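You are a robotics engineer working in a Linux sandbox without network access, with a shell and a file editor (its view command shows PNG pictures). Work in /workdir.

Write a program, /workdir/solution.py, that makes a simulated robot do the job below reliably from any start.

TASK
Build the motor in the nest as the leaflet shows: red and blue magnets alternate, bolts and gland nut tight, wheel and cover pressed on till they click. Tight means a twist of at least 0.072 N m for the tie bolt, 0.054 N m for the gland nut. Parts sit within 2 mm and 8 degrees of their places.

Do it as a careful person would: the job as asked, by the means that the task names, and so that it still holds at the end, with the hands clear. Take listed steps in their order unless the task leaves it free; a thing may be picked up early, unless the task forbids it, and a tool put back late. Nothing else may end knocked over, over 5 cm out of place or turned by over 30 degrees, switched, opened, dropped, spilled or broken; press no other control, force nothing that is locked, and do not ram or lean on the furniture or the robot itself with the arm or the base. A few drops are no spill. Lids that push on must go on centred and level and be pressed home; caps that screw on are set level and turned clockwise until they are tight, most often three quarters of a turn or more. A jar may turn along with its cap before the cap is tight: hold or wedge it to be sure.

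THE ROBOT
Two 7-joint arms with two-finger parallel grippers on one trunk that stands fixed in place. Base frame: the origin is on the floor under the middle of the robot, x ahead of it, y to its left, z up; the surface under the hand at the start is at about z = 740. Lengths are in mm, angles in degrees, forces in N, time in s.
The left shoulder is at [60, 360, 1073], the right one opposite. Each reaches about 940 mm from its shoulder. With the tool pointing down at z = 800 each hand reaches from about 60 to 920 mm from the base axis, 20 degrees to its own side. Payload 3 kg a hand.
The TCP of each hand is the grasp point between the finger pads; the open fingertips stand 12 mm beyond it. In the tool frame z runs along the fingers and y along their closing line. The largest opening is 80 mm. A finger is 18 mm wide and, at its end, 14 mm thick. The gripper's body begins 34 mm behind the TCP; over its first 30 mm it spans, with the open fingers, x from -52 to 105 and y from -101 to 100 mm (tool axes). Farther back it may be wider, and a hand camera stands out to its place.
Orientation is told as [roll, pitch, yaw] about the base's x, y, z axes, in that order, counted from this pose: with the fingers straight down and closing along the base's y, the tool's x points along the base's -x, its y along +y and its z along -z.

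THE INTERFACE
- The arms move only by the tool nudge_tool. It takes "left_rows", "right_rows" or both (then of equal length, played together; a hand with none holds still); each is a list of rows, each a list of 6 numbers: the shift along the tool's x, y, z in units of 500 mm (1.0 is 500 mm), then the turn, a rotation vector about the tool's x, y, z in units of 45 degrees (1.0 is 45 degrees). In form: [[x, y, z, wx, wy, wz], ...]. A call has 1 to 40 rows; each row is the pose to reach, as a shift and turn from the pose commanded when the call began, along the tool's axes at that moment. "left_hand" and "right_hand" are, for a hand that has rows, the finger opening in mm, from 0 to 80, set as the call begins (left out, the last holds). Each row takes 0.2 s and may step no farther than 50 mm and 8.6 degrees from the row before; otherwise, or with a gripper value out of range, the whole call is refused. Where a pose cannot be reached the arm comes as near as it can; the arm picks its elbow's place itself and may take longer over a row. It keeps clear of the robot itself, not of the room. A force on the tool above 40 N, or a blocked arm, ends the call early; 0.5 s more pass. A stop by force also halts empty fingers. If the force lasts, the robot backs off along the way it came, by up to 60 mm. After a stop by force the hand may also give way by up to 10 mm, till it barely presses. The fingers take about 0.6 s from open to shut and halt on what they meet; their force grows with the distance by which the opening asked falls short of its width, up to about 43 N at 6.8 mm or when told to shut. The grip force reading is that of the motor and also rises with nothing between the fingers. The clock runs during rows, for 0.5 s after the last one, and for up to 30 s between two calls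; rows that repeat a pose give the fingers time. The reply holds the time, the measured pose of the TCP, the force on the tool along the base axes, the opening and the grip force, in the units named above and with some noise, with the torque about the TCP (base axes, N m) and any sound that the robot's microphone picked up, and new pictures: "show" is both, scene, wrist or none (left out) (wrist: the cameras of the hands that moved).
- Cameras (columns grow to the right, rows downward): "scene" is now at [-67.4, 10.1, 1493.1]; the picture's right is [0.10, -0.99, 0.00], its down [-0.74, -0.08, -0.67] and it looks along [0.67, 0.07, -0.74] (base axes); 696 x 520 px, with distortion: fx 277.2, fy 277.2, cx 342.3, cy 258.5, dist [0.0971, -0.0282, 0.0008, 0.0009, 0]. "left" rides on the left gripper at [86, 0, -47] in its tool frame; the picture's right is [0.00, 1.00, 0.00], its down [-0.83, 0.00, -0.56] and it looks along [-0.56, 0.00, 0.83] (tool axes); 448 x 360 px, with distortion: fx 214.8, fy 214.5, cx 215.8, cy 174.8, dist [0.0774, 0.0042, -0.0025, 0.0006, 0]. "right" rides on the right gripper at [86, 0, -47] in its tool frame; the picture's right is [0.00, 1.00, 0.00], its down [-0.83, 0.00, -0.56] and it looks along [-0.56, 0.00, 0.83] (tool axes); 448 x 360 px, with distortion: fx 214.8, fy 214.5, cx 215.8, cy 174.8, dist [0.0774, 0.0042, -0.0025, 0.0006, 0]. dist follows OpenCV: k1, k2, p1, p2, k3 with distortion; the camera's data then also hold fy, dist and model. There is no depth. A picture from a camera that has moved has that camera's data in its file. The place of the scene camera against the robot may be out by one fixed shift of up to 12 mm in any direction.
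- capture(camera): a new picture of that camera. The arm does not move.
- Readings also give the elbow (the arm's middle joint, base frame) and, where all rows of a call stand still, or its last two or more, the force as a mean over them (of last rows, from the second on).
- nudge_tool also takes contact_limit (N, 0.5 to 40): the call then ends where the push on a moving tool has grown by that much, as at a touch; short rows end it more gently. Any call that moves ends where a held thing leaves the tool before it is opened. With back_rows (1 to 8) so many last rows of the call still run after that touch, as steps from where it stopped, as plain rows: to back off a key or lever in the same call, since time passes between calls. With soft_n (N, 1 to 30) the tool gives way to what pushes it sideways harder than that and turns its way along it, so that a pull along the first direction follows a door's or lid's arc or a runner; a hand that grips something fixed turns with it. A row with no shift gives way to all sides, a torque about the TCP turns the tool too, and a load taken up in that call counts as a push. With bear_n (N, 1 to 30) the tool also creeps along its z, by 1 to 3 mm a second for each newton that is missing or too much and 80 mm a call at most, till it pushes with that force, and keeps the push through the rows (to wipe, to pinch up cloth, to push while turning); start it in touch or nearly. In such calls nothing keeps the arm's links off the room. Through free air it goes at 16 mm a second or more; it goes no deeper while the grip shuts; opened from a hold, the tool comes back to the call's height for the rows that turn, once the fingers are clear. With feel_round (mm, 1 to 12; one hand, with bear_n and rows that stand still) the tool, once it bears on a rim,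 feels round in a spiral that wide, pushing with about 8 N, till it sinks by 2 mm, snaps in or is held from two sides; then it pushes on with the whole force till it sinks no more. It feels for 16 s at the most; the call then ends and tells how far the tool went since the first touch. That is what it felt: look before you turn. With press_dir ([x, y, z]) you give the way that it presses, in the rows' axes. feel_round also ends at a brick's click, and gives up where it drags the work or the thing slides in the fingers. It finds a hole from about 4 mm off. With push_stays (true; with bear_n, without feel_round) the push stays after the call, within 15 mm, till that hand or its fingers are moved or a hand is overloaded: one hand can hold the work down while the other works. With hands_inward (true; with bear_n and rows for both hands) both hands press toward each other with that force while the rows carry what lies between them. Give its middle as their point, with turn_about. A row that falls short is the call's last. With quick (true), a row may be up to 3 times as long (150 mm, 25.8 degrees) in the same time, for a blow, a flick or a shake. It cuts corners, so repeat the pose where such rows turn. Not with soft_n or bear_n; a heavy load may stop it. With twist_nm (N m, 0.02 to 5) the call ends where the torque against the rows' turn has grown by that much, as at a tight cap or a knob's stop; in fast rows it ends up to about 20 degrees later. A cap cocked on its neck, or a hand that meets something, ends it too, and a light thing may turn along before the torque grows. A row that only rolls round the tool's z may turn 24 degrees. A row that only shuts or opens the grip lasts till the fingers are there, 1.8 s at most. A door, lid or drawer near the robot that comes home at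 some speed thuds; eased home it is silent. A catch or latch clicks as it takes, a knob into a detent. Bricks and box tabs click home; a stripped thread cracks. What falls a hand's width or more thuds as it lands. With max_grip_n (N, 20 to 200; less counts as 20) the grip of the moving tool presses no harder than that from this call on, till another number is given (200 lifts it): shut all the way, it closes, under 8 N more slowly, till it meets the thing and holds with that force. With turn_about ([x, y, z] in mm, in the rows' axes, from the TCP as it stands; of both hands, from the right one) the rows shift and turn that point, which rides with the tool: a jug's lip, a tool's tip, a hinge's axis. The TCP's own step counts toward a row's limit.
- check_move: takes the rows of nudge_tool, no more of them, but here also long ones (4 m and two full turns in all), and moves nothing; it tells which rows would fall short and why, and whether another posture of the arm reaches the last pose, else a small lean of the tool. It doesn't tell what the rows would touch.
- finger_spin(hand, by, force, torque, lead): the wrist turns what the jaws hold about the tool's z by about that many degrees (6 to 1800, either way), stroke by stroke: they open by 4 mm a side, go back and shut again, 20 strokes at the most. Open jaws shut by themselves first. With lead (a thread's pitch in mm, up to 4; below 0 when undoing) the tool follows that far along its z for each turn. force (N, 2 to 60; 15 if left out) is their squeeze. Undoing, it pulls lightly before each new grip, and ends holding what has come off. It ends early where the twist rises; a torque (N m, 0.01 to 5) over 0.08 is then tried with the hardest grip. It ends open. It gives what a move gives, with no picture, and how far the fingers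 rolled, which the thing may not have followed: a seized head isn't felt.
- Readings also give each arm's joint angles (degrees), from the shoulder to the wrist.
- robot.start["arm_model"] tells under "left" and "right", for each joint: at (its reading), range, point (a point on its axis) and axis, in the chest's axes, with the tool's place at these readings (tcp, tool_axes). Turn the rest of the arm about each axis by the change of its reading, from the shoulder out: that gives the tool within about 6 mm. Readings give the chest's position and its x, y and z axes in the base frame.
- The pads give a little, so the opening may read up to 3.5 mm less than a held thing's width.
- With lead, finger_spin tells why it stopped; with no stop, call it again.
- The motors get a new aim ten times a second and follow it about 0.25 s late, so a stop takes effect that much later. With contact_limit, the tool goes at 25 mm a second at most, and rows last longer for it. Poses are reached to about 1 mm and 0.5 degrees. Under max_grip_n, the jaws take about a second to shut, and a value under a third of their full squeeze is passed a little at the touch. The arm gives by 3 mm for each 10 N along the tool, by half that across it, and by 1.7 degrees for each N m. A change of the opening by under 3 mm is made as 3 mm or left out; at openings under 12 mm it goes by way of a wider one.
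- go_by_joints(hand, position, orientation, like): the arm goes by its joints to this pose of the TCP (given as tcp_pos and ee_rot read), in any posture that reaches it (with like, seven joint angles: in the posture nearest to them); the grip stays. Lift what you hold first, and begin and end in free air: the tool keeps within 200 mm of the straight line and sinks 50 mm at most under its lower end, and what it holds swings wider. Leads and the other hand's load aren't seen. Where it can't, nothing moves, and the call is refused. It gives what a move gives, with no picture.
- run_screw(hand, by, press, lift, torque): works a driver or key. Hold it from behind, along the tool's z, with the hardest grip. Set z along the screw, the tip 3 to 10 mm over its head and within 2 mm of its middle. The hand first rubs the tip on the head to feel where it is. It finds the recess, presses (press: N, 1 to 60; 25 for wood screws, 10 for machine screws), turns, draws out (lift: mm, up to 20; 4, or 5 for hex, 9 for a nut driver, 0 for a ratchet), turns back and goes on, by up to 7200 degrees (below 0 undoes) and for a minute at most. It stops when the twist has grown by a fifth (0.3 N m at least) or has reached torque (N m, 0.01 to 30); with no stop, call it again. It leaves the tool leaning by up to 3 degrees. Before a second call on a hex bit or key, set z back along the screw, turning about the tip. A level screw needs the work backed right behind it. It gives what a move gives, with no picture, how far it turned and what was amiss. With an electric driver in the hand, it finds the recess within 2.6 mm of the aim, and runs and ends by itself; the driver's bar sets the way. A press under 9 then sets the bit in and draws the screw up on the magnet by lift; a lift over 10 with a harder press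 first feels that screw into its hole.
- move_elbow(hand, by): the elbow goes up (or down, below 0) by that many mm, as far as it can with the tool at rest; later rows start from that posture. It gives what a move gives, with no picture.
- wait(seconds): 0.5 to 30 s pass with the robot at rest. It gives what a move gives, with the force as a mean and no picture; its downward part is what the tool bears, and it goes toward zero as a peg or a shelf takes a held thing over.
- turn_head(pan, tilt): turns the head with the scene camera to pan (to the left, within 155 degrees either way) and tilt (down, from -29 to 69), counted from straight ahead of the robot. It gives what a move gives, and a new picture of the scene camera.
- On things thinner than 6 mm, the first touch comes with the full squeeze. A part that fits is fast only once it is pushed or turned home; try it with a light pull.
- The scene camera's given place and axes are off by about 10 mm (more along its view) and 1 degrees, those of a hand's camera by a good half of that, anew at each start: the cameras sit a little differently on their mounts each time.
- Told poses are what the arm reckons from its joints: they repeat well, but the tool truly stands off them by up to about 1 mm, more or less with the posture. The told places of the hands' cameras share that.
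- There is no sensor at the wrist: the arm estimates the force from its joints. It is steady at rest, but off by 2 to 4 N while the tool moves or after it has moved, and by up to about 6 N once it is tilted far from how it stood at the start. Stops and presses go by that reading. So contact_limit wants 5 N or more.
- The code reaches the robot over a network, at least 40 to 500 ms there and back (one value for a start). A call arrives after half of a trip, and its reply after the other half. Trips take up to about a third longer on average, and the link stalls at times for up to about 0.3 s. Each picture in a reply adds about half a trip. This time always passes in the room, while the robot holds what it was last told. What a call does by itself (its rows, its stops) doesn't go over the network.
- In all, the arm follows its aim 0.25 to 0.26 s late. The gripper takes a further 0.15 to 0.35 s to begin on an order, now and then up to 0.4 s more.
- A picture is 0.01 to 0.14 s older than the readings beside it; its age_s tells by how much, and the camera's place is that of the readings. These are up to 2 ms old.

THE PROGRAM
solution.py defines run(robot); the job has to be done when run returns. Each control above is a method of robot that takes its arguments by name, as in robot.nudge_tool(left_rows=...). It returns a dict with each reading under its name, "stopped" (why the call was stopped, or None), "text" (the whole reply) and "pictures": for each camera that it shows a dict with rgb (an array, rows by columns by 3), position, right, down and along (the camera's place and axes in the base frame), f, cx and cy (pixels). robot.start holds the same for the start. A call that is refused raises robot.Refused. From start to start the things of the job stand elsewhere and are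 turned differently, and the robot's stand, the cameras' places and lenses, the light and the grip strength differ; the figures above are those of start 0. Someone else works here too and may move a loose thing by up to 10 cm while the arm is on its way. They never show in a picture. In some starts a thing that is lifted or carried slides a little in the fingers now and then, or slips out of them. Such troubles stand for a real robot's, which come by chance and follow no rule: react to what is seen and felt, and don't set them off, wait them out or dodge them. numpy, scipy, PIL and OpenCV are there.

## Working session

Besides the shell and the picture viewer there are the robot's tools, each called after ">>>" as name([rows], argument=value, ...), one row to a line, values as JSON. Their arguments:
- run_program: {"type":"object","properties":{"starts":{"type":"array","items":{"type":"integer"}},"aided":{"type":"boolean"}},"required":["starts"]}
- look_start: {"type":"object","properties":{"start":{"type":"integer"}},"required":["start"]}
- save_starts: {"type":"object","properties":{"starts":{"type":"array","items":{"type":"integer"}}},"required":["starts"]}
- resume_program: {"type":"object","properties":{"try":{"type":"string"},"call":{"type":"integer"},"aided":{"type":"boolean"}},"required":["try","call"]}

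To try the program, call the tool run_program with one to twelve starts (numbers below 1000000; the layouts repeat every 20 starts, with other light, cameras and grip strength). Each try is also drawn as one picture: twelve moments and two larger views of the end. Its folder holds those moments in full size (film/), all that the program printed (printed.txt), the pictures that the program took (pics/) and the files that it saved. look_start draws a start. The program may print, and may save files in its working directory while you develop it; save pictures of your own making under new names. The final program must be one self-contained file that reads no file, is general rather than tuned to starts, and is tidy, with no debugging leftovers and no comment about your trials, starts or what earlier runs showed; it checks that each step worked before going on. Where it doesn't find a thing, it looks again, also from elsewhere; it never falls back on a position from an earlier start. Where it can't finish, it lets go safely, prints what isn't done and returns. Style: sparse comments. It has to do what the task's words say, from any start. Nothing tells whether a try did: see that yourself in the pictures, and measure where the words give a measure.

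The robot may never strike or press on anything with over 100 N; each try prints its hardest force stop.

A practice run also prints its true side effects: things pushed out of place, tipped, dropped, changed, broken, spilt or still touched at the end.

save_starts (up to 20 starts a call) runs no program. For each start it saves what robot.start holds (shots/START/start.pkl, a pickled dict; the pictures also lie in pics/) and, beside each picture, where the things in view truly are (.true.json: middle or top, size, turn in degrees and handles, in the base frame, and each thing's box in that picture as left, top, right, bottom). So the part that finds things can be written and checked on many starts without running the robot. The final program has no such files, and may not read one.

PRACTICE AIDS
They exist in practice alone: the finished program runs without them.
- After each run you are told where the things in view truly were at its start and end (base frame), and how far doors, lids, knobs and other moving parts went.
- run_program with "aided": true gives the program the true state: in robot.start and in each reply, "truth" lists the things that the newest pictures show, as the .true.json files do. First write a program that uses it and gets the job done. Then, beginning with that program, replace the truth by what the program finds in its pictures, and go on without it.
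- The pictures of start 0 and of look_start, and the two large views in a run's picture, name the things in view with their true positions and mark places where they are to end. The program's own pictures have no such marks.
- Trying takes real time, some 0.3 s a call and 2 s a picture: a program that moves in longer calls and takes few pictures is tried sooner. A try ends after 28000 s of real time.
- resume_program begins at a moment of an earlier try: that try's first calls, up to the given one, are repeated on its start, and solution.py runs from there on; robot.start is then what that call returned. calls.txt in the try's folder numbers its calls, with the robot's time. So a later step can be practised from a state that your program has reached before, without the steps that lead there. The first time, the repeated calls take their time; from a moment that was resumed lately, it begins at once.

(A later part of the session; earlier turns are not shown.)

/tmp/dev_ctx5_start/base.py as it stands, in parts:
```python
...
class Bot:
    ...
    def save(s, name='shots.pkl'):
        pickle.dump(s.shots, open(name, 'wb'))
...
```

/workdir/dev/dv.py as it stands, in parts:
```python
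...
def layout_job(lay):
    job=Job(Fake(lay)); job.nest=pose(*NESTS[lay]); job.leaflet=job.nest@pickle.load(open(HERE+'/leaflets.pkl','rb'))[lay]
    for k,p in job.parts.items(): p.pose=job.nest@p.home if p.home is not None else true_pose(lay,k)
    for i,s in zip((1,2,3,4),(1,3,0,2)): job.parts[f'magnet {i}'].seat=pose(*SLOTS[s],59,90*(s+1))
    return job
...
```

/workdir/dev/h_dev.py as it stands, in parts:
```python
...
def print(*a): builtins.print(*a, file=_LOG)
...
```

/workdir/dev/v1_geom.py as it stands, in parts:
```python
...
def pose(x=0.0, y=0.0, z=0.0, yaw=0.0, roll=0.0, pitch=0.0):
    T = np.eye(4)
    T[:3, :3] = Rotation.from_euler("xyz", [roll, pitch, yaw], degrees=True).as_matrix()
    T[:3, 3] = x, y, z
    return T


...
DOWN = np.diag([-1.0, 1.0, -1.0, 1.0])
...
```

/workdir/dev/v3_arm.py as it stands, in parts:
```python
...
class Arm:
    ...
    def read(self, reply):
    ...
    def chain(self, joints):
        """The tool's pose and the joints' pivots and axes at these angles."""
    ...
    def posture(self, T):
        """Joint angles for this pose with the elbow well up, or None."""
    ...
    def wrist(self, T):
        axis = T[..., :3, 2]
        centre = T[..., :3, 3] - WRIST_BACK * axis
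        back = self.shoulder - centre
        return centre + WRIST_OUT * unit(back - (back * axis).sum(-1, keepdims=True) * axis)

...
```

```bash
cd /workdir; for s in 281 283 286 289; do echo "#### $s"; sed -n '/== take/,$p' runs/032_start$s/log.txt | cut -c1-175 | head -42; done
```

```text
#### 281
== take wheel t=228
   STROKE wheel (59.2,-244.2,0.0 y0.1 t0.1) (0, array([0.81, 0.59, 0.  ])) 22
   confirm v63 True 0.83 [ 0.7   0.08  0.05  0.24 -0.47  0.08] (100.6,-306.5,5.1 y0.1 t0.5) 
   confirm v64 True 0.77 [-0.1  -0.29 -0.08 -0.16 -0.15  0.15] (100.8,-307.0,5.0 y0.2 t0.6) 
   confirm v64 True 0.78 [ 0.02 -0.07 -0.25 -0.05 -0.02  0.27] (100.7,-306.6,4.8 y0.3 t0.5) 
   gripped right (0.7,-0.0,198.7 y0.0 t179.9) lean 1 cost 3 gap 41.8 j [17. 38. -7. 82.  5. 59.  9.]
   in hand v68 0.72 0 [ 0.08  0.05  0.21  0.19  0.31 -0.09] load (100.2,-225.6,83.3 y25.2 t0.2) 
   confirm v68 True 0.75 [ 0.31 -0.84 -0.06  0.05 -0.05  0.  ] (59.5,-244.1,-0.1 y0.1 t0.2) TRUE[59, -244, 5] z0..10 y53 t0
   STROKE wheel (59.5,-244.1,-0.1 y0.1 t0.2) (0, array([0.81, 0.59, 0.  ])) 23
   in hand v73 0.72 0 [ 0.1   0.06  0.28  0.12  0.36 -0.07] load (146.2,-214.8,31.2 y15.2 t1.6) 
   confirm v73 True 0.84 [ 0.08  0.31 -0.05  0.01 -0.1  -0.01] (73.8,-233.4,-0.1 y0.1 t0.3) TRUE[73, -233, 5] z0..10 y54 t0
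   STROKE wheel (73.8,-233.4,-0.1 y0.1 t0.3) (0, array([-0.59,  0.81,  0.  ])) 24
   in hand v78 0.71 0 [ 0.07  0.05  0.32  0.15  0.31 -0.17] load (138.7,-232.6,29.6 y-9.6 t0.4) 
   confirm v78 True 0.84 [ 0.06  0.32 -0.03 -0.   -0.01 -0.  ] (63.2,-218.3,-0.1 y0.1 t0.3) TRUE[63, -217, 5] z0..10 y50 t0
   STROKE wheel (63.2,-218.3,-0.1 y0.1 t0.3) (0, array([-0.31,  0.95,  0.  ])) 29
   in hand v83 0.72 0 [ 0.08  0.06  0.35  0.06  0.31 -0.2 ] load (128.5,-200.0,85.3 y0.1 t1.6) 
   confirm v83 True 0.8 [-0.17  0.04 -0.05  0.01 -0.11 -0.01] (60.9,-197.7,-0.2 y0.1 t0.4) TRUE[60, -197, 5] z0..10 y43 t0
   STROKE wheel (60.9,-197.7,-0.2 y0.1 t0.4) (0, array([-0.95, -0.31,  0.  ])) 29
   in hand v88 0.69 0 [ 0.1   0.09  0.42 -0.02  0.28 -0.23] load (110.7,-234.8,29.0 y-25.0 t0.3) 
   confirm v88 True 0.87 [-0.52  0.26 -0.03 -0.   -0.    0.  ] (42.4,-206.3,-0.2 y0.1 t0.4) TRUE[42, -205, 5] z0..11 y45 t0
   STROKE wheel (42.4,-206.3,-0.2 y0.1 t0.4) None 29
   in hand v89 0.7 0 [ 0.06  0.04  0.24  0.15  0.5  -0.21] load (100.0,-306.6,79.0 y-0.1 t0.3) 
   lowered to 0.3 (99.8,-306.9,5.3 y-0.1 t0.2) force [ 0.3 -1.7 -2.7]
   sunk [-0.5 -0.2  0.3]
   confirm v93 True 0.79 [ 0.19 -0.34 -0.01 -0.37 -0.29 -1.18] (100.7,-307.2,5.0 y0.4 t0.5) 
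   confirm v94 True 0.73 [-0.43  0.53 -0.03  0.06 -0.01  0.01] (41.9,-205.8,-0.2 y0.1 t0.4) 
   confirm v95 True 0.6 [-0.11  0.32  0.05 -0.09 -0.04 -0.02] (42.8,-206.4,-0.2 y0.0 t0.4) TRUE[42, -205, 5] z0..11 y45 t0
   confirm v95 True 0.65 [ 0.03 -0.37  0.78 -0.14 -0.07 -0.03] (42.0,-206.1,0.5 y0.0 t0.4) TRUE[42, -205, 5] z0..11 y45 t0
   gripped right (-0.1,0.0,14.6 y-20.0 t180.0) lean 0 cost 14 gap 22.9 j [28. 52. -8. 88.  9. 40. 36.]
   [100 ] row 3 (right): touch
   ASIDE (-120.6,-81.1,0.1 y20.5 t0.1)
   confirm v104 True 0.68 [ 0.51  0.45 -0.11 -0.04  0.08  0.  ] (-120.4,-81.7,-0.1 y20.1 t0.1) TRUE[-121, -80, 5] z0..10 y66 t0
   confirm v105 True 0.64 [ 0.52 -0.4   0.17  0.11 -0.17 -0.  ] (-119.9,-81.1,0.1 y20.1 t0.1) TRUE[-121, -80, 5] z0..10 y66 t0
   confirm v105 True 0.6 [-0.09  0.46  0.64  0.11 -0.37 -0.  ] (-120.5,-81.2,0.5 y20.1 t0.3) TRUE[-121, -80, 5] z0..10 y66 t0
   gripped left (0.5,-0.3,13.1 y-30.0 t180.0) lean 0 cost 2 gap 22.7 j [ 38.  39.  -3. 114.   4.  27.  22.]
   [110 ] row 3 (left): touch
   ASIDE (-119.5,-80.0,0.4 y30.0 t0.2)
## state 111 t=386 ok
== take gland nut t=386
   STROKE gland nut (206.6,-192.0,0.0 y0.1 t0.1) None 183
   confirm v114 True 0.79 [ 0.08 -0.78 -0.17  0.1  -0.05 -0.  ] (206.7,-191.8,-0.2 y0.1 t0.2) 
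   [115 ] the right wrist leant on something, up to 15 N | row 38 (right): the arm was blocked
#### 283
== take gland nut t=221
   STROKE gland nut (143.7,-216.3,-0.0 y-0.1 t0.2) (0, array([0.59, 0.81, 0.  ])) 29
   confirm v63 True 0.86 [ 0.76 -0.1   0.13  0.04 -0.43 -0.05] (99.6,-307.0,5.2 y-0.0 t0.4) 
   confirm v64 True 0.78 [-0.83  0.37  0.04  0.02 -0.06  0.12] (99.9,-307.6,5.2 y0.1 t0.5) 
   confirm v64 True 0.75 [ 0.05 -0.45  0.45  0.03 -0.04  0.85] (99.7,-307.3,5.6 y0.8 t0.5) 
   gripped right (-0.4,0.0,198.7 y0.0 t179.7) lean 1 cost 2 gap 41.9 j [ 15.  27. -12. 101.   7.  52.  -1.]
   in hand v68 0.73 0 [ 0.14  0.12  0.44  0.22 -0.1   0.18] load (193.1,-215.4,56.2 y0.8 t0.3) 
   confirm v68 True 0.87 [ 0.18  0.1  -0.03  0.1  -0.22 -0.01] (143.9,-216.2,-0.0 y-0.1 t0.4) TRUE[143, -216, 8] z0..16 y130 t0
   STROKE gland nut (143.9,-216.2,-0.0 y-0.1 t0.4) (0, array([0.59, 0.81, 0.  ])) 30
   in hand v73 0.74 0 [ 0.1   0.11  0.44  0.22 -0.07  0.26] load (198.4,-203.3,86.7 y-0.3 t0.1) 
   confirm v73 True 0.8 [ 0.05 -0.14 -0.02  0.06 -0.21 -0.01] (154.3,-201.1,-0.1 y-0.1 t0.6) TRUE[153, -201, 8] z0..16 y133 t0
   STROKE gland nut (154.3,-201.1,-0.1 y-0.1 t0.6) (0, array([0.31, 0.95, 0.  ])) 30
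   in hand v78 0.73 0 [ 0.08  0.11  0.45  0.13 -0.14  0.19] load (202.8,-185.1,87.6 y-0.4 t1.3) 
   confirm v78 True 0.83 [-0.44 -0.13 -0.02 -0.03 -0.23 -0.04] (157.5,-182.1,-0.1 y-0.2 t0.8) TRUE[157, -182, 8] z0..16 y131 t0
   STROKE gland nut (157.5,-182.1,-0.1 y-0.2 t0.8) (1, array([-0.31,  0.95,  0.  ])) 31
   in hand v83 0.72 0 [ 0.07  0.12  0.44  0.16 -0.1   0.24] load (196.0,-165.1,87.1 y-0.2 t0.7) 
   confirm v83 True 0.85 [ 0.01  0.28 -0.01  0.11 -0.19  0.01] (150.0,-165.5,-0.1 y-0.1 t1.0) TRUE[149, -166, 8] z0..16 y133 t0
   STROKE gland nut (150.0,-165.5,-0.1 y-0.1 t1.0) (0, array([-0.59,  0.81,  0.  ])) 31
   in hand v88 0.71 0 [ 0.09  0.12  0.5   0.15 -0.22  0.18] load (187.3,-151.0,57.1 y-0.2 t0.4) 
   confirm v88 True 0.87 [-0.06  0.3  -0.03 -0.03 -0.23 -0.05] (140.9,-149.0,-0.1 y-0.2 t1.2) TRUE[140, -149, 8] z0..16 y132 t0
   STROKE gland nut (140.9,-149.0,-0.1 y-0.2 t1.2) (0, array([0.81, 0.59, 0.  ])) 37
   in hand v93 0.72 0 [ 0.06  0.11  0.44  0.1  -0.19  0.16] load (196.5,-140.4,89.2 y-0.2 t2.2) 
   confirm v93 True 0.68 [-0.34  0.34 -0.05  0.04 -0.17 -0.  ] (157.7,-139.4,-0.2 y-0.2 t1.4) TRUE[156, -139, 8] z0..16 y133 t0
   STROKE gland nut (157.7,-139.4,-0.2 y-0.2 t1.4) (2, array([-1.,  0.,  0.])) 37
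   in hand v98 0.74 0 [ 0.11  0.11  0.53  0.13 -0.3   0.13] load (187.6,-140.1,56.1 y-0.2 t0.2) 
   confirm v98 True 0.86 [-1.07 -0.18 -0.    0.06 -0.16  0.  ] (138.8,-139.5,-0.2 y-0.2 t1.6) TRUE[138, -140, 8] z0..16 y136 t0
   STROKE gland nut (138.8,-139.5,-0.2 y-0.2 t1.6) None 37
   in hand v99 0.73 0 [ 0.07  0.08  0.44  0.15 -0.15  0.03] load (99.4,-305.4,79.4 y-0.1 t0.2) 
   lowered to 1.2 (100.2,-306.9,6.2 y0.3 t0.2) force [ 0.2 -0.4 -0.5]
   sunk [-0.4 -0.5  1.2]
   confirm v103 True 0.81 [-0.09  0.01  0.14 -0.17 -0.14  0.14] (100.2,-307.3,5.2 y0.1 t0.2) 
   confirm v104 True 0.75 [ 0.15 -0.81 -0.09  0.02  0.09  0.03] (139.0,-139.3,-0.3 y-0.2 t1.5) TRUE[138, -140, 8] z0..16 y136 t0
   confirm v105 False 0.0 [0. 0. 0. 0. 0. 0.] (136.0,-142.3,-0.3 y-0.2 t1.5) 
the gland nut is not where it was
   confirm v106 True 0.73 [-0.05 -0.82 -0.1   0.   -0.02 -0.  ] (138.9,-139.1,-0.4 y-0.2 t1.5) TRUE[138, -140, 8] z0..16 y136 t0
   confirm v107 False 0.0 [0. 0. 0. 0. 0. 0.] (135.9,-142.1,-0.4 y-0.2 t1.5) 
the gland nut is not where it was
## state 107 t=361 FAILED
== withdraw  t=361
## state 109 t=368 ok
#### 286
== take wheel t=253
   STROKE wheel (46.2,-309.2,0.1 y-0.0 t0.0) (0, array([-0.59, -0.81,  0.  ])) 28
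   confirm v63 True 0.81 [ 1.22  1.   -0.12  0.52 -0.42 -2.56] (100.1,-305.2,4.9 y0.2 t0.7) 
   confirm v64 True 0.78 [ 0.15 -0.23 -0.11 -0.29 -0.25  0.03] (100.7,-307.0,4.8 y0.3 t0.7) 
   confirm v64 True 0.71 [-0.03 -0.08  0.02 -0.23 -0.02  0.24] (100.1,-306.7,5.0 y0.5 t0.5) 
   gripped right (0.0,0.0,198.6 y-0.0 t179.7) lean 0 cost 2 gap 41.8 j [ 18.  20.  -8. 112.   4.  48.   6.]
   in hand v68 0.71 0 [-0.03 -0.4   0.33  0.16 -0.5   0.13] load (85.8,-308.9,129.7 y0.4 t0.1) 
   confirm v68 True 0.77 [-0.04  0.57 -0.    0.02 -0.03 -0.  ] (46.2,-309.6,0.0 y-0.0 t0.1) 
   STROKE wheel (46.2,-309.6,0.0 y-0.0 t0.1) (0, array([-0.59, -0.81,  0.  ])) 28
   in hand v73 0.71 0 [ 0.02 -0.4   0.57  0.17 -0.6   0.1 ] load (74.7,-324.4,129.8 y-0.2 t0.3) 
   confirm v73 True 0.74 [ 0.58 -0.08 -0.01 -0.    0.01  0.  ] (34.9,-323.6,0.0 y-0.0 t0.1) 
   STROKE wheel (34.9,-323.6,0.0 y-0.0 t0.1) (0, array([-0.95,  0.31,  0.  ])) 28
   in hand v78 0.72 0 [ 0.02 -0.41  0.47  0.14 -0.55  0.03] load (57.6,-317.6,129.5 y-0.2 t0.3) 
   confirm v78 True 0.77 [ 0.17  0.3  -0.02 -0.01 -0.02  0.  ] (18.7,-319.7,0.0 y-0.0 t0.1) 
   STROKE wheel (18.7,-319.7,0.0 y-0.0 t0.1) (0, array([-0.81, -0.59,  0.  ])) 28
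   in hand v83 0.72 0 [ 0.08 -0.33  0.38  0.04 -0.65 -0.09] load (36.8,-291.7,29.5 y49.9 t0.3) 
   confirm v83 True 0.79 [-0.11  0.56 -0.02  0.07  0.    0.  ] (3.4,-327.2,-0.0 y-0.0 t0.1) TRUE[3, -328, 5] z0..10 y-146 t0
   STROKE wheel (3.4,-327.2,-0.0 y-0.0 t0.1) None 28
   in hand v84 0.71 0 [ 0.   -0.41  0.36  0.09 -0.5   0.01] load (100.3,-305.7,78.8 y0.1 t0.0) 
   lowered to 0.3 (99.5,-306.7,5.3 y0.1 t0.0) force [-0.8 -0.7 -2.8]
   sunk [-0.7 -0.7  0.3]
   confirm v88 True 0.79 [ 0.59 -0.23 -0.07 -0.07 -0.32  0.25] (100.2,-307.3,5.0 y0.2 t0.3) 
   confirm v89 True 0.8 [ 0.42  0.27 -0.11  0.15  0.06  0.  ] (2.8,-327.0,-0.1 y-0.0 t0.3) TRUE[3, -328, 5] z0..10 y-146 t0
   confirm v90 True 0.71 [ 0.6   0.04 -0.01  0.18 -0.01 -0.  ] (3.4,-327.9,-0.1 y-0.0 t0.5) TRUE[3, -328, 5] z0..10 y-146 t0
   confirm v90 True 0.65 [ 0.03 -0.09  0.35  0.06 -0.01  0.  ] (2.8,-327.0,0.2 y-0.0 t0.3) TRUE[3, -328, 5] z0..10 y-146 t0
   gripped right (0.0,0.0,13.2 y-0.0 t179.9) lean 0 cost 5 gap 23.2 j [ 17.  31.  -6. 130.  10.  19.   2.]
   [95 ] row 3 (right): touch
   ASIDE (-119.7,-180.3,-0.2 y30.1 t0.2)
   confirm v98 True 0.78 [-0.07  0.79 -0.06  0.15 -0.06  0.  ] (-120.0,-180.2,-0.0 y30.0 t0.2) TRUE[-120, -181, 5] z0..10 y-115 t0
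   confirm v99 True 0.67 [ 0.69  0.61  0.04  0.31 -0.02  0.01] (-119.3,-180.5,-0.0 y30.0 t0.5) TRUE[-120, -181, 5] z0..10 y-115 t0
   confirm v99 True 0.67 [ 0.18  0.66  0.4   0.14 -0.21  0.01] (-119.8,-180.5,0.4 y30.0 t0.5) TRUE[-120, -181, 5] z0..10 y-115 t0
   gripped right (-0.0,-0.0,13.3 y0.0 t179.8) lean 1 cost 2 gap 22.8 j [ 29.  26.   1. 144.  -2.  10.   2.]
   [104 ] row 3 (right): touch
   ASIDE (-120.0,-179.3,-0.2 y30.1 t0.3)
   confirm v107 True 0.76 [-0.42  0.08 -0.05  0.14 -0.08 -0.  ] (-120.4,-178.9,-0.0 y30.0 t0.1) TRUE[-120, -180, 5] z0..10 y-114 t0
   confirm v108 True 0.64 [ 0.07  0.28  0.02  0.24 -0.1  -0.01] (-119.3,-179.6,0.0 y30.0 t0.3) TRUE[-120, -180, 5] z0..10 y-114 t0
   confirm v108 True 0.59 [ 0.21  0.58  0.67  0.02 -0.16  0.  ] (-120.1,-179.3,0.7 y30.0 t0.1) TRUE[-120, -180, 5] z0..10 y-114 t0
   gripped right (-0.3,-0.0,13.1 y-0.0 t179.7) lean 0 cost 2 gap 22.8 j [ 27.  26.   2. 144.  -4.  10.   4.]
   [113 ] row 3 (right): touch
   ASIDE (-119.8,-179.4,0.4 y29.9 t0.2)
   confirm v116 True 0.77 [ 0.2   0.71 -0.08  0.1  -0.09  0.  ] (-119.7,-179.2,-0.0 y30.0 t0.4) TRUE[-120, -180, 5] z0..10 y-114 t0
   confirm v117 True 0.69 [0.62 0.53 0.07 0.16 0.03 0.02] (-119.1,-179.7,0.0 y30.0 t0.5) TRUE[-120, -180, 5] z0..10 y-114 t0
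#### 289
== take cover t=223
   STROKE cover (192.6,-307.5,0.1 y-0.0 t0.3) (4, array([-0., -1.,  0.])) 134
   confirm v63 True 0.81 [ 0.96  0.18  0.08  0.02 -0.54  0.18] (100.0,-306.8,5.1 y0.2 t0.5) 
   confirm v64 True 0.77 [0.1  0.25 0.06 0.03 0.12 0.08] (99.9,-307.4,5.2 y0.3 t0.4) 
   confirm v64 True 0.73 [-0.06  0.48  0.38  0.1   0.    0.68] (99.9,-307.0,5.5 y0.9 t0.6) 
   gripped right (0.6,-0.0,199.1 y0.0 t179.7) lean 0 cost 3 gap 42.2 j [19. 30. -7. 96.  4. 54.  9.]
   in hand v68 0.74 0 [ 0.03  0.01  0.27  0.14 -0.53  0.22] load (242.0,-307.1,44.0 y0.9 t4.8) TRUE[231, -310, 197] z128..266 y-90 t5
   confirm v68 True 0.8 [ 0.34 -0.43  0.   -0.04  0.02 -0.  ] (193.0,-307.9,0.1 y-0.0 t0.3) TRUE[194, -309, 16] z0..32 y0 t0
   STROKE cover (193.0,-307.9,0.1 y-0.0 t0.3) (5, array([-0., -1.,  0.])) 135
   in hand v73 0.74 0 [ 0.03  0.01  0.3   0.14 -0.58  0.22] load (241.7,-327.0,43.5 y-0.1 t4.1) TRUE[233, -330, 197] z128..265 y-91 t5
   confirm v73 True 0.8 [-0.16  0.31 -0.    0.05  0.03  0.01] (190.8,-328.2,0.1 y-0.0 t0.3) TRUE[192, -329, 16] z0..32 y0 t0
   STROKE cover (190.8,-328.2,0.1 y-0.0 t0.3) (4, array([-0., -1.,  0.])) 136
   in hand v78 0.76 0 [ 0.02 -0.    0.31  0.15 -0.6   0.15] load (240.4,-347.3,43.0 y-0.2 t3.2) TRUE[234, -350, 196] z128..265 y-90 t4
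   confirm v78 True 0.82 [ 0.33  0.11 -0.    0.   -0.06  0.  ] (189.1,-348.4,0.0 y-0.0 t0.3) TRUE[190, -349, 16] z0..32 y0 t0
   STROKE cover (189.1,-348.4,0.0 y-0.0 t0.3) (3, array([1., 0., 0.])) 144
   in hand v83 0.74 0 [-0.   -0.03  0.34  0.18 -0.59 -0.01] load (255.2,-349.6,44.5 y-0.1 t5.1) TRUE[244, -352, 197] z128..266 y-90 t6
   confirm v83 True 0.79 [ 0.86 -0.44  0.01 -0.02 -0.   -0.  ] (210.7,-347.8,0.1 y-0.0 t0.3) TRUE[212, -349, 16] z0..32 y-2 t0
   STROKE cover (210.7,-347.8,0.1 y-0.0 t0.3) (6, array([-0.31, -0.95,  0.  ])) 147
   in hand v88 0.75 0 [ 0.02 -0.03  0.4   0.13 -0.61 -0.03] load (253.6,-366.0,43.9 y-0.0 t4.7) TRUE[243, -368, 197] z128..266 y-90 t5
   confirm v88 True 0.81 [0.23 0.14 0.   0.08 0.06 0.01] (205.2,-366.3,0.1 y-0.0 t0.3) TRUE[206, -367, 16] z0..32 y-6 t0
   STROKE cover (205.2,-366.3,0.1 y-0.0 t0.3) (5, array([-0.59, -0.81,  0.  ])) 147
   in hand v93 0.74 0 [ 0.01 -0.03  0.4   0.14 -0.61 -0.04] load (244.6,-380.7,42.9 y-0.0 t3.4) TRUE[238, -383, 196] z128..265 y-90 t4
   confirm v93 True 0.82 [ 0.37 -0.3  -0.01 -0.03 -0.05 -0.  ] (193.8,-381.4,0.1 y-0.0 t0.3) TRUE[195, -382, 16] z0..32 y-5 t0
   STROKE cover (193.8,-381.4,0.1 y-0.0 t0.3) (3, array([-0., -1.,  0.])) 147
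   in hand v98 0.75 0 [-0.01 -0.03  0.39  0.11 -0.61 -0.03] load (242.8,-402.2,42.5 y-0.2 t3.0) TRUE[237, -403, 196] z127..264 y-90 t4
   confirm v98 True 0.81 [ 0.14 -0.11 -0.01 -0.02 -0.06 -0.  ] (192.9,-402.5,0.0 y-0.0 t0.4) TRUE[194, -403, 16] z0..32 y-10 t0
   STROKE cover (192.9,-402.5,0.0 y-0.0 t0.4) (3, array([ 0.59, -0.81,  0.  ])) 147
   in hand v103 0.74 0 [-0.02 -0.04  0.42  0.13 -0.58 -0.02] load (252.4,-418.5,44.5 y-0.1 t4.1) TRUE[244, -419, 197] z129..266 y-90 t5
   confirm v103 True 0.81 [0.58 0.11 0.02 0.04 0.03 0.01] (203.1,-420.1,0.1 y-0.0 t0.3) TRUE[204, -421, 16] z0..32 y-7 t0
   STROKE cover (203.1,-420.1,0.1 y-0.0 t0.3) None 147
   in hand v104 0.76 0 [-0.01 -0.04  0.45  0.17 -0.6  -0.05] load (99.6,-305.8,79.0 y0.1 t0.1) 
   [106 ] row 1 (right): touch
   [107 ] row 1 (right): touch
   lowered to 0.7 (99.6,-307.1,5.7 y0.0 t0.3) force [-1.3 -1.  -1.6]
   sunk [ 0.2 -0.4  0.7]
   confirm v110 True 0.76 [ 1.41 -0.48 -0.05 -0.36 -0.77 -0.05] (99.9,-307.2,5.0 y-0.1 t0.9) 
   confirm v111 True 0.71 [ 0.08 -0.29  0.18  0.01  0.07  0.  ] (203.1,-419.4,0.2 y-0.0 t0.3) TRUE[204, -421, 16] z0..32 y-7 t0
   confirm v112 True 0.5 [ 0.12 -0.5   0.23  0.13  0.06  0.02] (202.3,-419.8,0.5 y0.0 t0.3) TRUE[204, -421, 16] z0..32 y-7 t0
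   confirm v112 True 0.53 [ 0.76 -0.36  0.55  0.22 -0.05  0.02] (202.9,-419.7,0.8 y0.0 t0.5) TRUE[204, -421, 16] z0..32 y-7 t0
   [114 ] the right forearm leant on something, up to 30 N
   [115 ] the right forearm leant on something, up to 28 N
the fingers were stopped short of the cover
```

```bash
cd /workdir; sed -n '/== take gland/,$p' runs/032_start281/log.txt | cut -c1-175 | head -20;  echo; sed -n '/114 \]/,$p' runs/032_start289/log.txt | cut -c1-175 | head; for s in 290 291; do echo "#### $s"; sed -n '/== take/,$p' runs/032_start$s/log.txt | grep -v "in hand" | cut -c1-175 | head -48; done
```

```text
== take gland nut t=386
   STROKE gland nut (206.6,-192.0,0.0 y0.1 t0.1) None 183
   confirm v114 True 0.79 [ 0.08 -0.78 -0.17  0.1  -0.05 -0.  ] (206.7,-191.8,-0.2 y0.1 t0.2) 
   [115 ] the right wrist leant on something, up to 15 N | row 38 (right): the arm was blocked
the right arm was stopped on its way (stopped in row 38 (right hand): the arm was blocked; the commanded pose is now the measured one)
   STROKE gland nut (206.7,-191.8,-0.2 y0.1 t0.2) None 183
   [116 ] the right wrist leant on something, up to 13 N
   confirm v117 True 0.74 [-0.1  -0.25 -0.16  0.08 -0.05 -0.  ] (206.6,-192.0,-0.3 y0.1 t0.3) 
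   [118 ] the right wrist leant on something, up to 29 N | row 40 (right): the arm was blocked
the right arm was stopped on its way (stopped in row 40 (right hand): the arm was blocked; the commanded pose is now the measured one)
## state 118 t=458 FAILED
== withdraw  t=458
   [119 ] the right wrist leant on something, up to 10 N
## state 120 t=466 ok

   [114 ] the right forearm leant on something, up to 30 N
   [115 ] the right forearm leant on something, up to 28 N
the fingers were stopped short of the cover
   [116 ] the right forearm leant on something, up to 27 N
   confirm v116 True 0.71 [-0.07  0.16 -0.03  0.11 -0.07  0.  ] (202.9,-419.5,0.8 y0.0 t0.6) TRUE[204, -421, 16] z0..32 y-7 t0
   confirm v117 True 0.49 [-0.1  -0.44 -0.04  0.12 -0.02  0.01] (202.8,-419.9,0.7 y0.0 t0.7) TRUE[204, -421, 16] z0..32 y-7 t0
   confirm v117 True 0.56 [ 0.01 -0.06 -0.13  0.15 -0.12  0.  ] (202.9,-419.5,0.6 y0.0 t0.8) TRUE[204, -421, 16] z0..32 y-7 t0
   [119 ] the right forearm leant on something, up to 33 N | row 2 (right): the arm was blocked (forearm on something outside)
   [120 ] the right forearm leant on something, up to 37 N
the fingers were stopped short of the cover
#### 290
== take shield t=260
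   STROKE shield (181.7,462.9,0.3 y13.8 t0.2) None 0
   confirm v60 True 0.83 [ 0.05 -0.    0.11 -0.08 -0.1   0.03] (181.8,462.9,0.4 y13.8 t0.1) TRUE[181, 463, 12] z0..23 y-166 t0
   confirm v61 True 0.81 [-0.38  0.17  0.14 -0.24  0.06  0.01] (181.4,463.0,0.5 y13.8 t0.2) TRUE[181, 463, 12] z0..23 y-166 t0
   confirm v61 True 0.82 [-0.18  0.2   0.69 -0.16  0.03 -0.  ] (181.6,463.0,1.1 y13.8 t0.1) TRUE[181, 463, 12] z0..23 y-166 t0
   gripped left (-20.8,-0.0,20.2 y180.0 t150.1) lean 30 cost 54 gap 59.2 j [ -27.   64.   13.   78.  -35.   11. -158.]
   ASIDE (-40.8,140.4,3.0 y-0.2 t0.9)
   confirm v69 True 0.37 [ 0.42 -0.03  0.02 -0.03 -0.09 -0.69] (-42.2,138.9,0.1 y-6.3 t0.2) TRUE[-45, 142, 21] z-3..44 y177 t20
   confirm v70 False 0.23 [ 0.29 -0.13  0.02 -0.05 -0.03  0.63] (-45.0,139.8,0.1 y-5.6 t0.2) TRUE[-45, 142, 21] z-3..44 y177 t20
the shield is not where it was
   confirm v72 True 0.4 [ 0.5  -0.07  0.13 -0.49  0.02  0.19] (-41.8,139.8,0.2 y-6.1 t0.5) TRUE[-45, 142, 21] z-3..44 y177 t20
   confirm v73 False 0.22 [-0.41 -0.03  0.16 -0.28  0.03 -0.81] (-44.2,142.7,0.4 y-6.9 t0.8) TRUE[-45, 142, 21] z-3..44 y177 t20
the shield is not where it was
## state 73 t=319 FAILED
== take wheel t=319
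   STROKE wheel (155.2,-235.0,0.0 y0.0 t0.2) (9, array([-0.95,  0.31,  0.  ])) 104
   confirm v76 True 0.85 [ 0.3   0.69  0.03  0.14 -0.27  0.11] (99.8,-307.0,5.0 y0.1 t0.3) 
   confirm v77 True 0.78 [ 0.2  -0.27  0.   -0.06 -0.21  0.11] (100.4,-307.4,5.1 y0.2 t0.5) TRUE[98, -307, 159] z92..226 y-90 t0
   confirm v77 True 0.81 [ 0.05 -0.16  0.   -0.03 -0.04  0.26] (100.0,-307.2,5.1 y0.4 t0.3) TRUE[98, -307, 159] z92..226 y-90 t0
   gripped right (0.1,0.0,199.5 y-0.0 t179.8) lean 1 cost 3 gap 41.9 j [18. 38. -7. 81.  5. 60.  9.]
   confirm v81 True 0.8 [-0.68 -0.4  -0.05  0.    0.02  0.  ] (155.5,-235.4,-0.0 y0.0 t0.2) TRUE[154, -235, 5] z0..10 y84 t0
   STROKE wheel (155.5,-235.4,-0.0 y0.0 t0.2) (9, array([-0.95,  0.31,  0.  ])) 106
   confirm v86 True 0.78 [-0.28 -0.32 -0.05 -0.    0.05  0.01] (138.0,-229.2,-0.1 y0.0 t0.3) TRUE[136, -228, 5] z0..11 y82 t0
   STROKE wheel (138.0,-229.2,-0.1 y0.0 t0.3) (7, array([-0.95, -0.31,  0.  ])) 121
   confirm v91 True 0.76 [-0.94 -0.14 -0.07 -0.01  0.03  0.  ] (118.2,-233.1,-0.1 y0.0 t0.3) TRUE[117, -232, 5] z0..11 y81 t0
   STROKE wheel (118.2,-233.1,-0.1 y0.0 t0.3) (4, array([-1.,  0.,  0.])) 123
   confirm v96 True 0.77 [-0.36 -0.27 -0.05  0.   -0.04 -0.  ] (99.6,-232.4,-0.2 y0.0 t0.3) TRUE[98, -232, 5] z0..10 y73 t0
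   STROKE wheel (99.6,-232.4,-0.2 y0.0 t0.3) (2, array([-1.,  0.,  0.])) 125
   confirm v101 True 0.82 [-0.34  0.36 -0.07  0.03 -0.08 -0.01] (81.0,-232.0,-0.2 y0.0 t0.2) TRUE[79, -231, 5] z0..10 y75 t0
   STROKE wheel (81.0,-232.0,-0.2 y0.0 t0.2) (0, array([-0.59,  0.81,  0.  ])) 125
   confirm v106 True 0.85 [-0.35 -0.08 -0.08  0.02 -0.15 -0.01] (70.6,-216.9,-0.3 y0.0 t0.2) TRUE[69, -216, 5] z0..10 y75 t0
   STROKE wheel (70.6,-216.9,-0.3 y0.0 t0.2) (0, array([-0.81,  0.59,  0.  ])) 125
   confirm v111 True 0.83 [-0.24 -0.39 -0.06  0.01 -0.13 -0.01] (55.3,-206.3,-0.4 y-0.0 t0.3) TRUE[54, -206, 5] z0..10 y76 t0
   STROKE wheel (55.3,-206.3,-0.4 y-0.0 t0.3) (0, array([-1.,  0.,  0.])) 125
   confirm v116 True 0.79 [ 0.24 -0.03 -0.04 -0.   -0.03 -0.  ] (35.5,-206.4,-0.4 y-0.0 t0.3) TRUE[34, -206, 5] z0..10 y72 t0
   STROKE wheel (35.5,-206.4,-0.4 y-0.0 t0.3) None 125
   lowered to 0.4 (99.6,-306.5,5.4 y0.0 t0.2) force [-0.5  0.6  0.8]
   sunk [-0.5  0.2  0.4]
   confirm v121 True 0.8 [ 0.   -0.53  0.02 -0.23 -0.09 -1.29] (100.2,-307.1,5.0 y0.3 t0.2) TRUE[99, -306, 159] z92..226 y-90 t0
   confirm v122 True 0.81 [-0.52  0.58 -0.02  0.09  0.    0.01] (35.0,-205.8,-0.4 y-0.0 t0.4) 
   confirm v123 True 0.65 [ 0.55  0.44  0.19  0.12 -0.09 -0.  ] (35.5,-206.3,-0.2 y-0.0 t0.5) TRUE[34, -206, 5] z0..10 y72 t0
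   confirm v123 True 0.68 [ 0.12 -0.27  0.51  0.12 -0.26 -0.02] (35.1,-206.0,0.1 y-0.0 t0.6) TRUE[34, -206, 5] z0..10 y72 t0
   gripped right (-2.8,0.0,13.2 y0.0 t180.0) lean 1 cost 13 gap 22.5 j [27. 51. -7. 91.  9. 38. 16.]
   ASIDE (-120.8,-100.1,-1.0 y30.3 t0.2)
   confirm v131 True 0.78 [-0.1   0.07 -0.09  0.08  0.01 -0.  ] (-120.7,-100.0,-0.1 y30.0 t0.1) TRUE[-122, -100, 5] z0..10 y102 t0
   confirm v132 True 0.73 [ 0.35  0.01  0.09  0.23 -0.04 -0.01] (-120.3,-100.0,0.0 y30.0 t0.3) TRUE[-122, -100, 5] z0..10 y102 t0
   confirm v132 True 0.75 [ 0.1  -0.14  0.31  0.33 -0.18 -0.01] (-120.6,-100.1,0.2 y30.0 t0.4) TRUE[-122, -100, 5] z0..10 y102 t0
   gripped right (-0.8,-0.1,12.9 y10.0 t179.8) lean 0 cost 2 gap 22.9 j [ 34.  40.   2. 112.  -2.  28.  -2.]
#### 291
== take wheel t=239
   STROKE wheel (163.5,-73.9,0.1 y0.1 t0.1) (22, array([-0.59,  0.81,  0.  ])) 36
   confirm v61 True 0.82 [ 0.69 -0.4   0.11  0.06 -0.5   2.5 ] (100.7,-307.0,5.2 y-0.3 t0.5) 
   confirm v62 True 0.77 [-0.77  0.12  0.2  -0.03  0.02  0.53] (100.8,-306.9,5.4 y0.2 t0.5) 
   confirm v62 True 0.76 [ 0.15 -0.03 -0.07 -0.09 -0.08 -0.03] (101.0,-307.2,5.1 y-0.3 t0.6) 
   gripped right (0.2,0.0,199.3 y-0.0 t179.8) lean 0 cost 3 gap 42.0 j [20. 41. -6. 77.  4. 62. 14.]
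   confirm v66 True 0.78 [ 0.13 -0.39 -0.04  0.05 -0.04  0.  ] (163.7,-73.3,0.0 y0.1 t0.1) TRUE[164, -72, 5] z0..10 y116 t0
   STROKE wheel (163.7,-73.3,0.0 y0.1 t0.1) (22, array([-0.59,  0.81,  0.  ])) 36
   confirm v71 True 0.8 [ 0.24 -0.31 -0.03  0.01 -0.04  0.  ] (153.8,-56.7,-0.0 y0.1 t0.1) TRUE[154, -55, 5] z0..10 y103 t0
   STROKE wheel (153.8,-56.7,-0.0 y0.1 t0.1) (22, array([0., 1., 0.])) 36
   confirm v76 True 0.79 [-0.17  0.02 -0.04  0.03 -0.01  0.  ] (156.6,-38.9,-0.1 y0.1 t0.2) TRUE[157, -38, 5] z0..11 y85 t0
   STROKE wheel (156.6,-38.9,-0.1 y0.1 t0.2) (24, array([-0.31,  0.95,  0.  ])) 37
   confirm v81 True 0.81 [ 0.7  -0.32 -0.02  0.02  0.03  0.  ] (155.8,-21.5,-0.1 y0.1 t0.1) TRUE[157, -20, 5] z0..10 y67 t0
   STROKE wheel (155.8,-21.5,-0.1 y0.1 t0.1) (25, array([-0.95,  0.31,  0.  ])) 37
   confirm v86 True 0.81 [ 0.17  0.02 -0.03  0.03 -0.01  0.  ] (138.3,-9.8,-0.1 y0.1 t0.2) TRUE[139, -9, 5] z0..10 y54 t0
   STROKE wheel (138.3,-9.8,-0.1 y0.1 t0.2) None 37
   lowered to 0.1 (100.3,-306.6,5.1 y0.1 t0.1) force [-0.9  0.4 -5.6]
   sunk [ 0.7 -0.6  0.1]
   confirm v91 True 0.78 [-1.58  0.21  0.3  -0.01  0.73  1.65] (101.0,-306.7,5.2 y0.0 t0.7) 
   confirm v94 True 0.72 [-0.16  0.32 -0.05  0.06 -0.06  0.  ] (138.1,-10.5,-0.2 y0.1 t0.2) TRUE[139, -9, 5] z0..10 y54 t0
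   confirm v95 True 0.64 [ 0.06 -0.13  0.13 -0.01  0.07  0.01] (137.2,-11.6,-0.0 y0.1 t0.2) TRUE[139, -9, 5] z0..10 y54 t0
   confirm v95 True 0.64 [-0.25  0.13  0.75 -0.12 -0.16 -0.02] (137.9,-10.4,0.6 y0.1 t0.3) TRUE[139, -9, 5] z0..10 y54 t0
   gripped left (-0.1,-0.1,12.8 y-130.0 t179.9) lean 0 cost 12 gap 22.8 j [   6.   72.   20.   53.  -23.   58. -106.]
   [100 ] row 3 (left): touch
   ASIDE (-159.4,119.3,0.5 y9.9 t0.1)
## state 101 t=379 ok
== withdraw  t=379
## state 103 t=387 ok
```

```bash
cd /workdir; sed -n '112,116p' runs/032_start289/calls.txt | cut -c1-400; ls runs/032_start289/film; grep -c leant runs/0[23]*/log.txt | grep -v ':0'; grep -h leant runs/02[6-9]*/log.txt | cut -c1-150 | sort | uniq | head -20
```

```text
112 380.6 s nudge_tool
113 382.2 s nudge_tool
114 384.2 s nudge_tool
115 385.5 s nudge_tool
116 393.4 s nudge_tool
00_0s.png
01_14s.png
02_41s.png
03_62s.png
04_94s.png
05_117s.png
06_150s.png
07_180s.png
08_240s.png
09_283s.png
10_352s.png
11_413s.png
runs/032_start281/log.txt:4
runs/032_start289/log.txt:6
```

View /workdir/runs/032_start289/film.png

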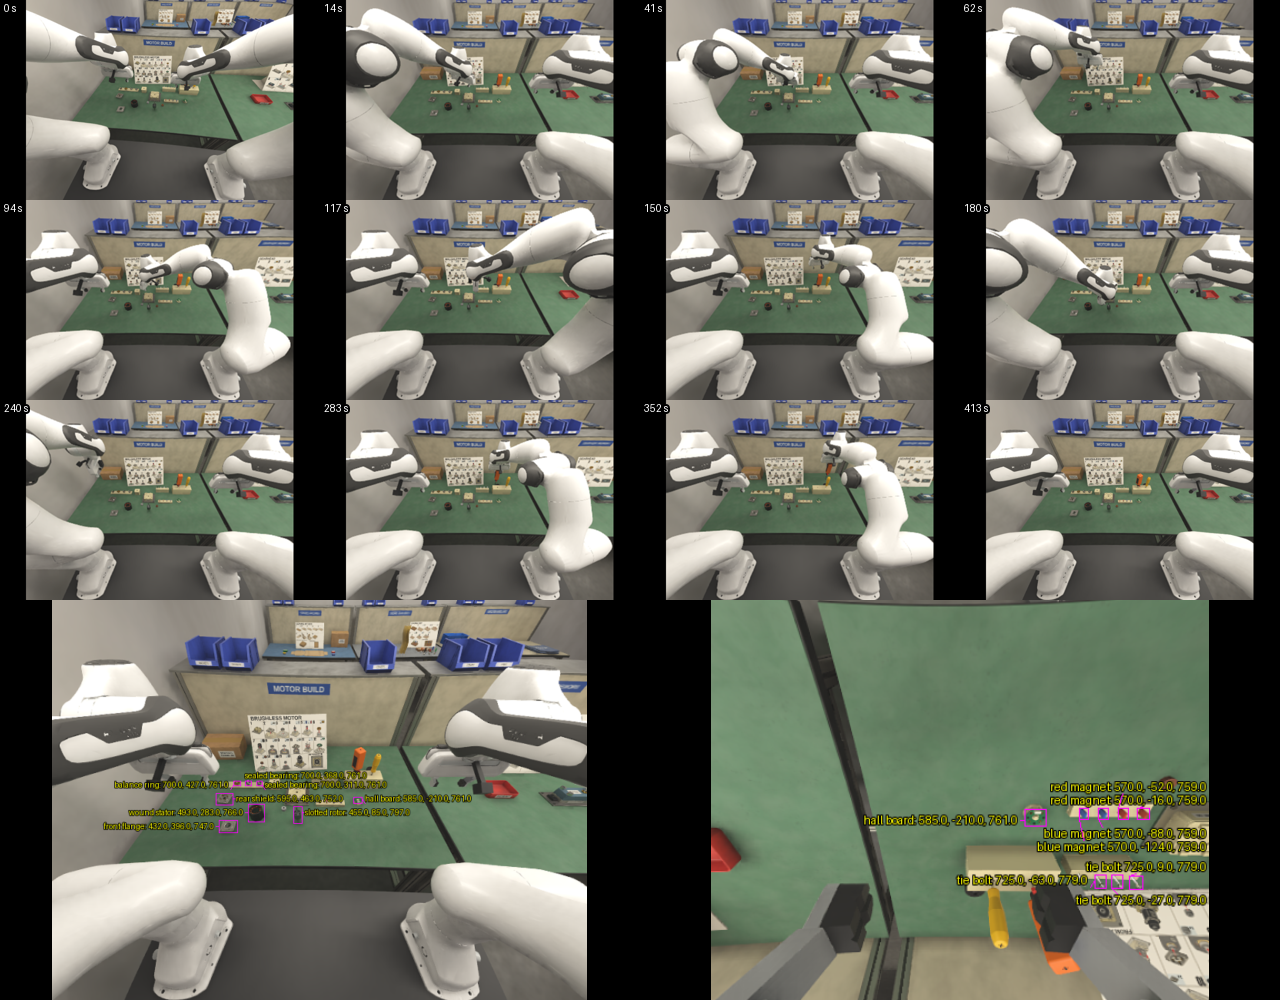

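```bash
cd /workdir; python3 - <<'E'
from PIL import Image
ims=[Image.open(f'runs/032_start289/film/{n}.png') for n in ('00_0s','04_94s','07_180s','08_240s')]
print(ims[0].size)
W=Image.new('RGB',(1400,900))
W.paste(ims[0].crop((100,20,600,245)).resize((1400,630),Image.LANCZOS),(0,0))
W.paste(ims[1].crop((270,110,500,240)).resize((460,260),Image.LANCZOS),(0,635))
W.paste(ims[2].crop((150,130,380,260)).resize((460,260),Image.LANCZOS),(470,635))
W.paste(ims[3].crop((60,60,290,190)).resize((460,260),Image.LANCZOS),(940,635))
W.save('/tmp/a.png')
E
cd dev; python3 - <<'E'
exec(open('/workdir/dev/dv.py').read())
job=layout_job(9)
for arm in job.arms:
    T=pose(800,-300*-arm.sign,760)@DOWN; j=arm.posture(T); _,p,a=arm.chain(j); print(j.round()); print(np.c_[p,a].round(2)); print(arm.wrist(T))
E
```

```text
(640, 400)
[ 5. 59. -0. 73. -0. 48.  5.]
[[  60.07  359.99 1073.      0.      0.     -1.  ]
 [  60.07  359.99 1073.      0.08    1.      0.  ]
 [ 331.12  338.01 1233.97   -0.86    0.07   -0.51]
 [ 373.01  334.63 1163.      0.08    1.     -0.  ]
 [ 712.28  307.02  967.01   -0.74    0.06    0.67]
 [ 712.28  307.02  967.01    0.08    1.     -0.  ]
 [ 800.    300.    860.     -0.      0.      1.  ]]
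[712.29 307.11 967.  ]
[ 5. 59.  0. 73. -0. 48.  5.]
[[  59.93 -360.01 1073.      0.      0.      1.  ]
 [  59.93 -360.01 1073.     -0.08    1.      0.  ]
 [ 331.09 -338.07 1233.82    0.86    0.07    0.51]
 [ 372.94 -334.62 1162.7    -0.08    1.      0.  ]
 [ 712.33 -307.09  967.02    0.74    0.06   -0.67]
 [ 712.33 -307.09  967.02   -0.08    1.      0.  ]
 [ 800.05 -300.06  860.      0.      0.     -1.  ]]
[ 712.29 -307.11  967.  ]
```

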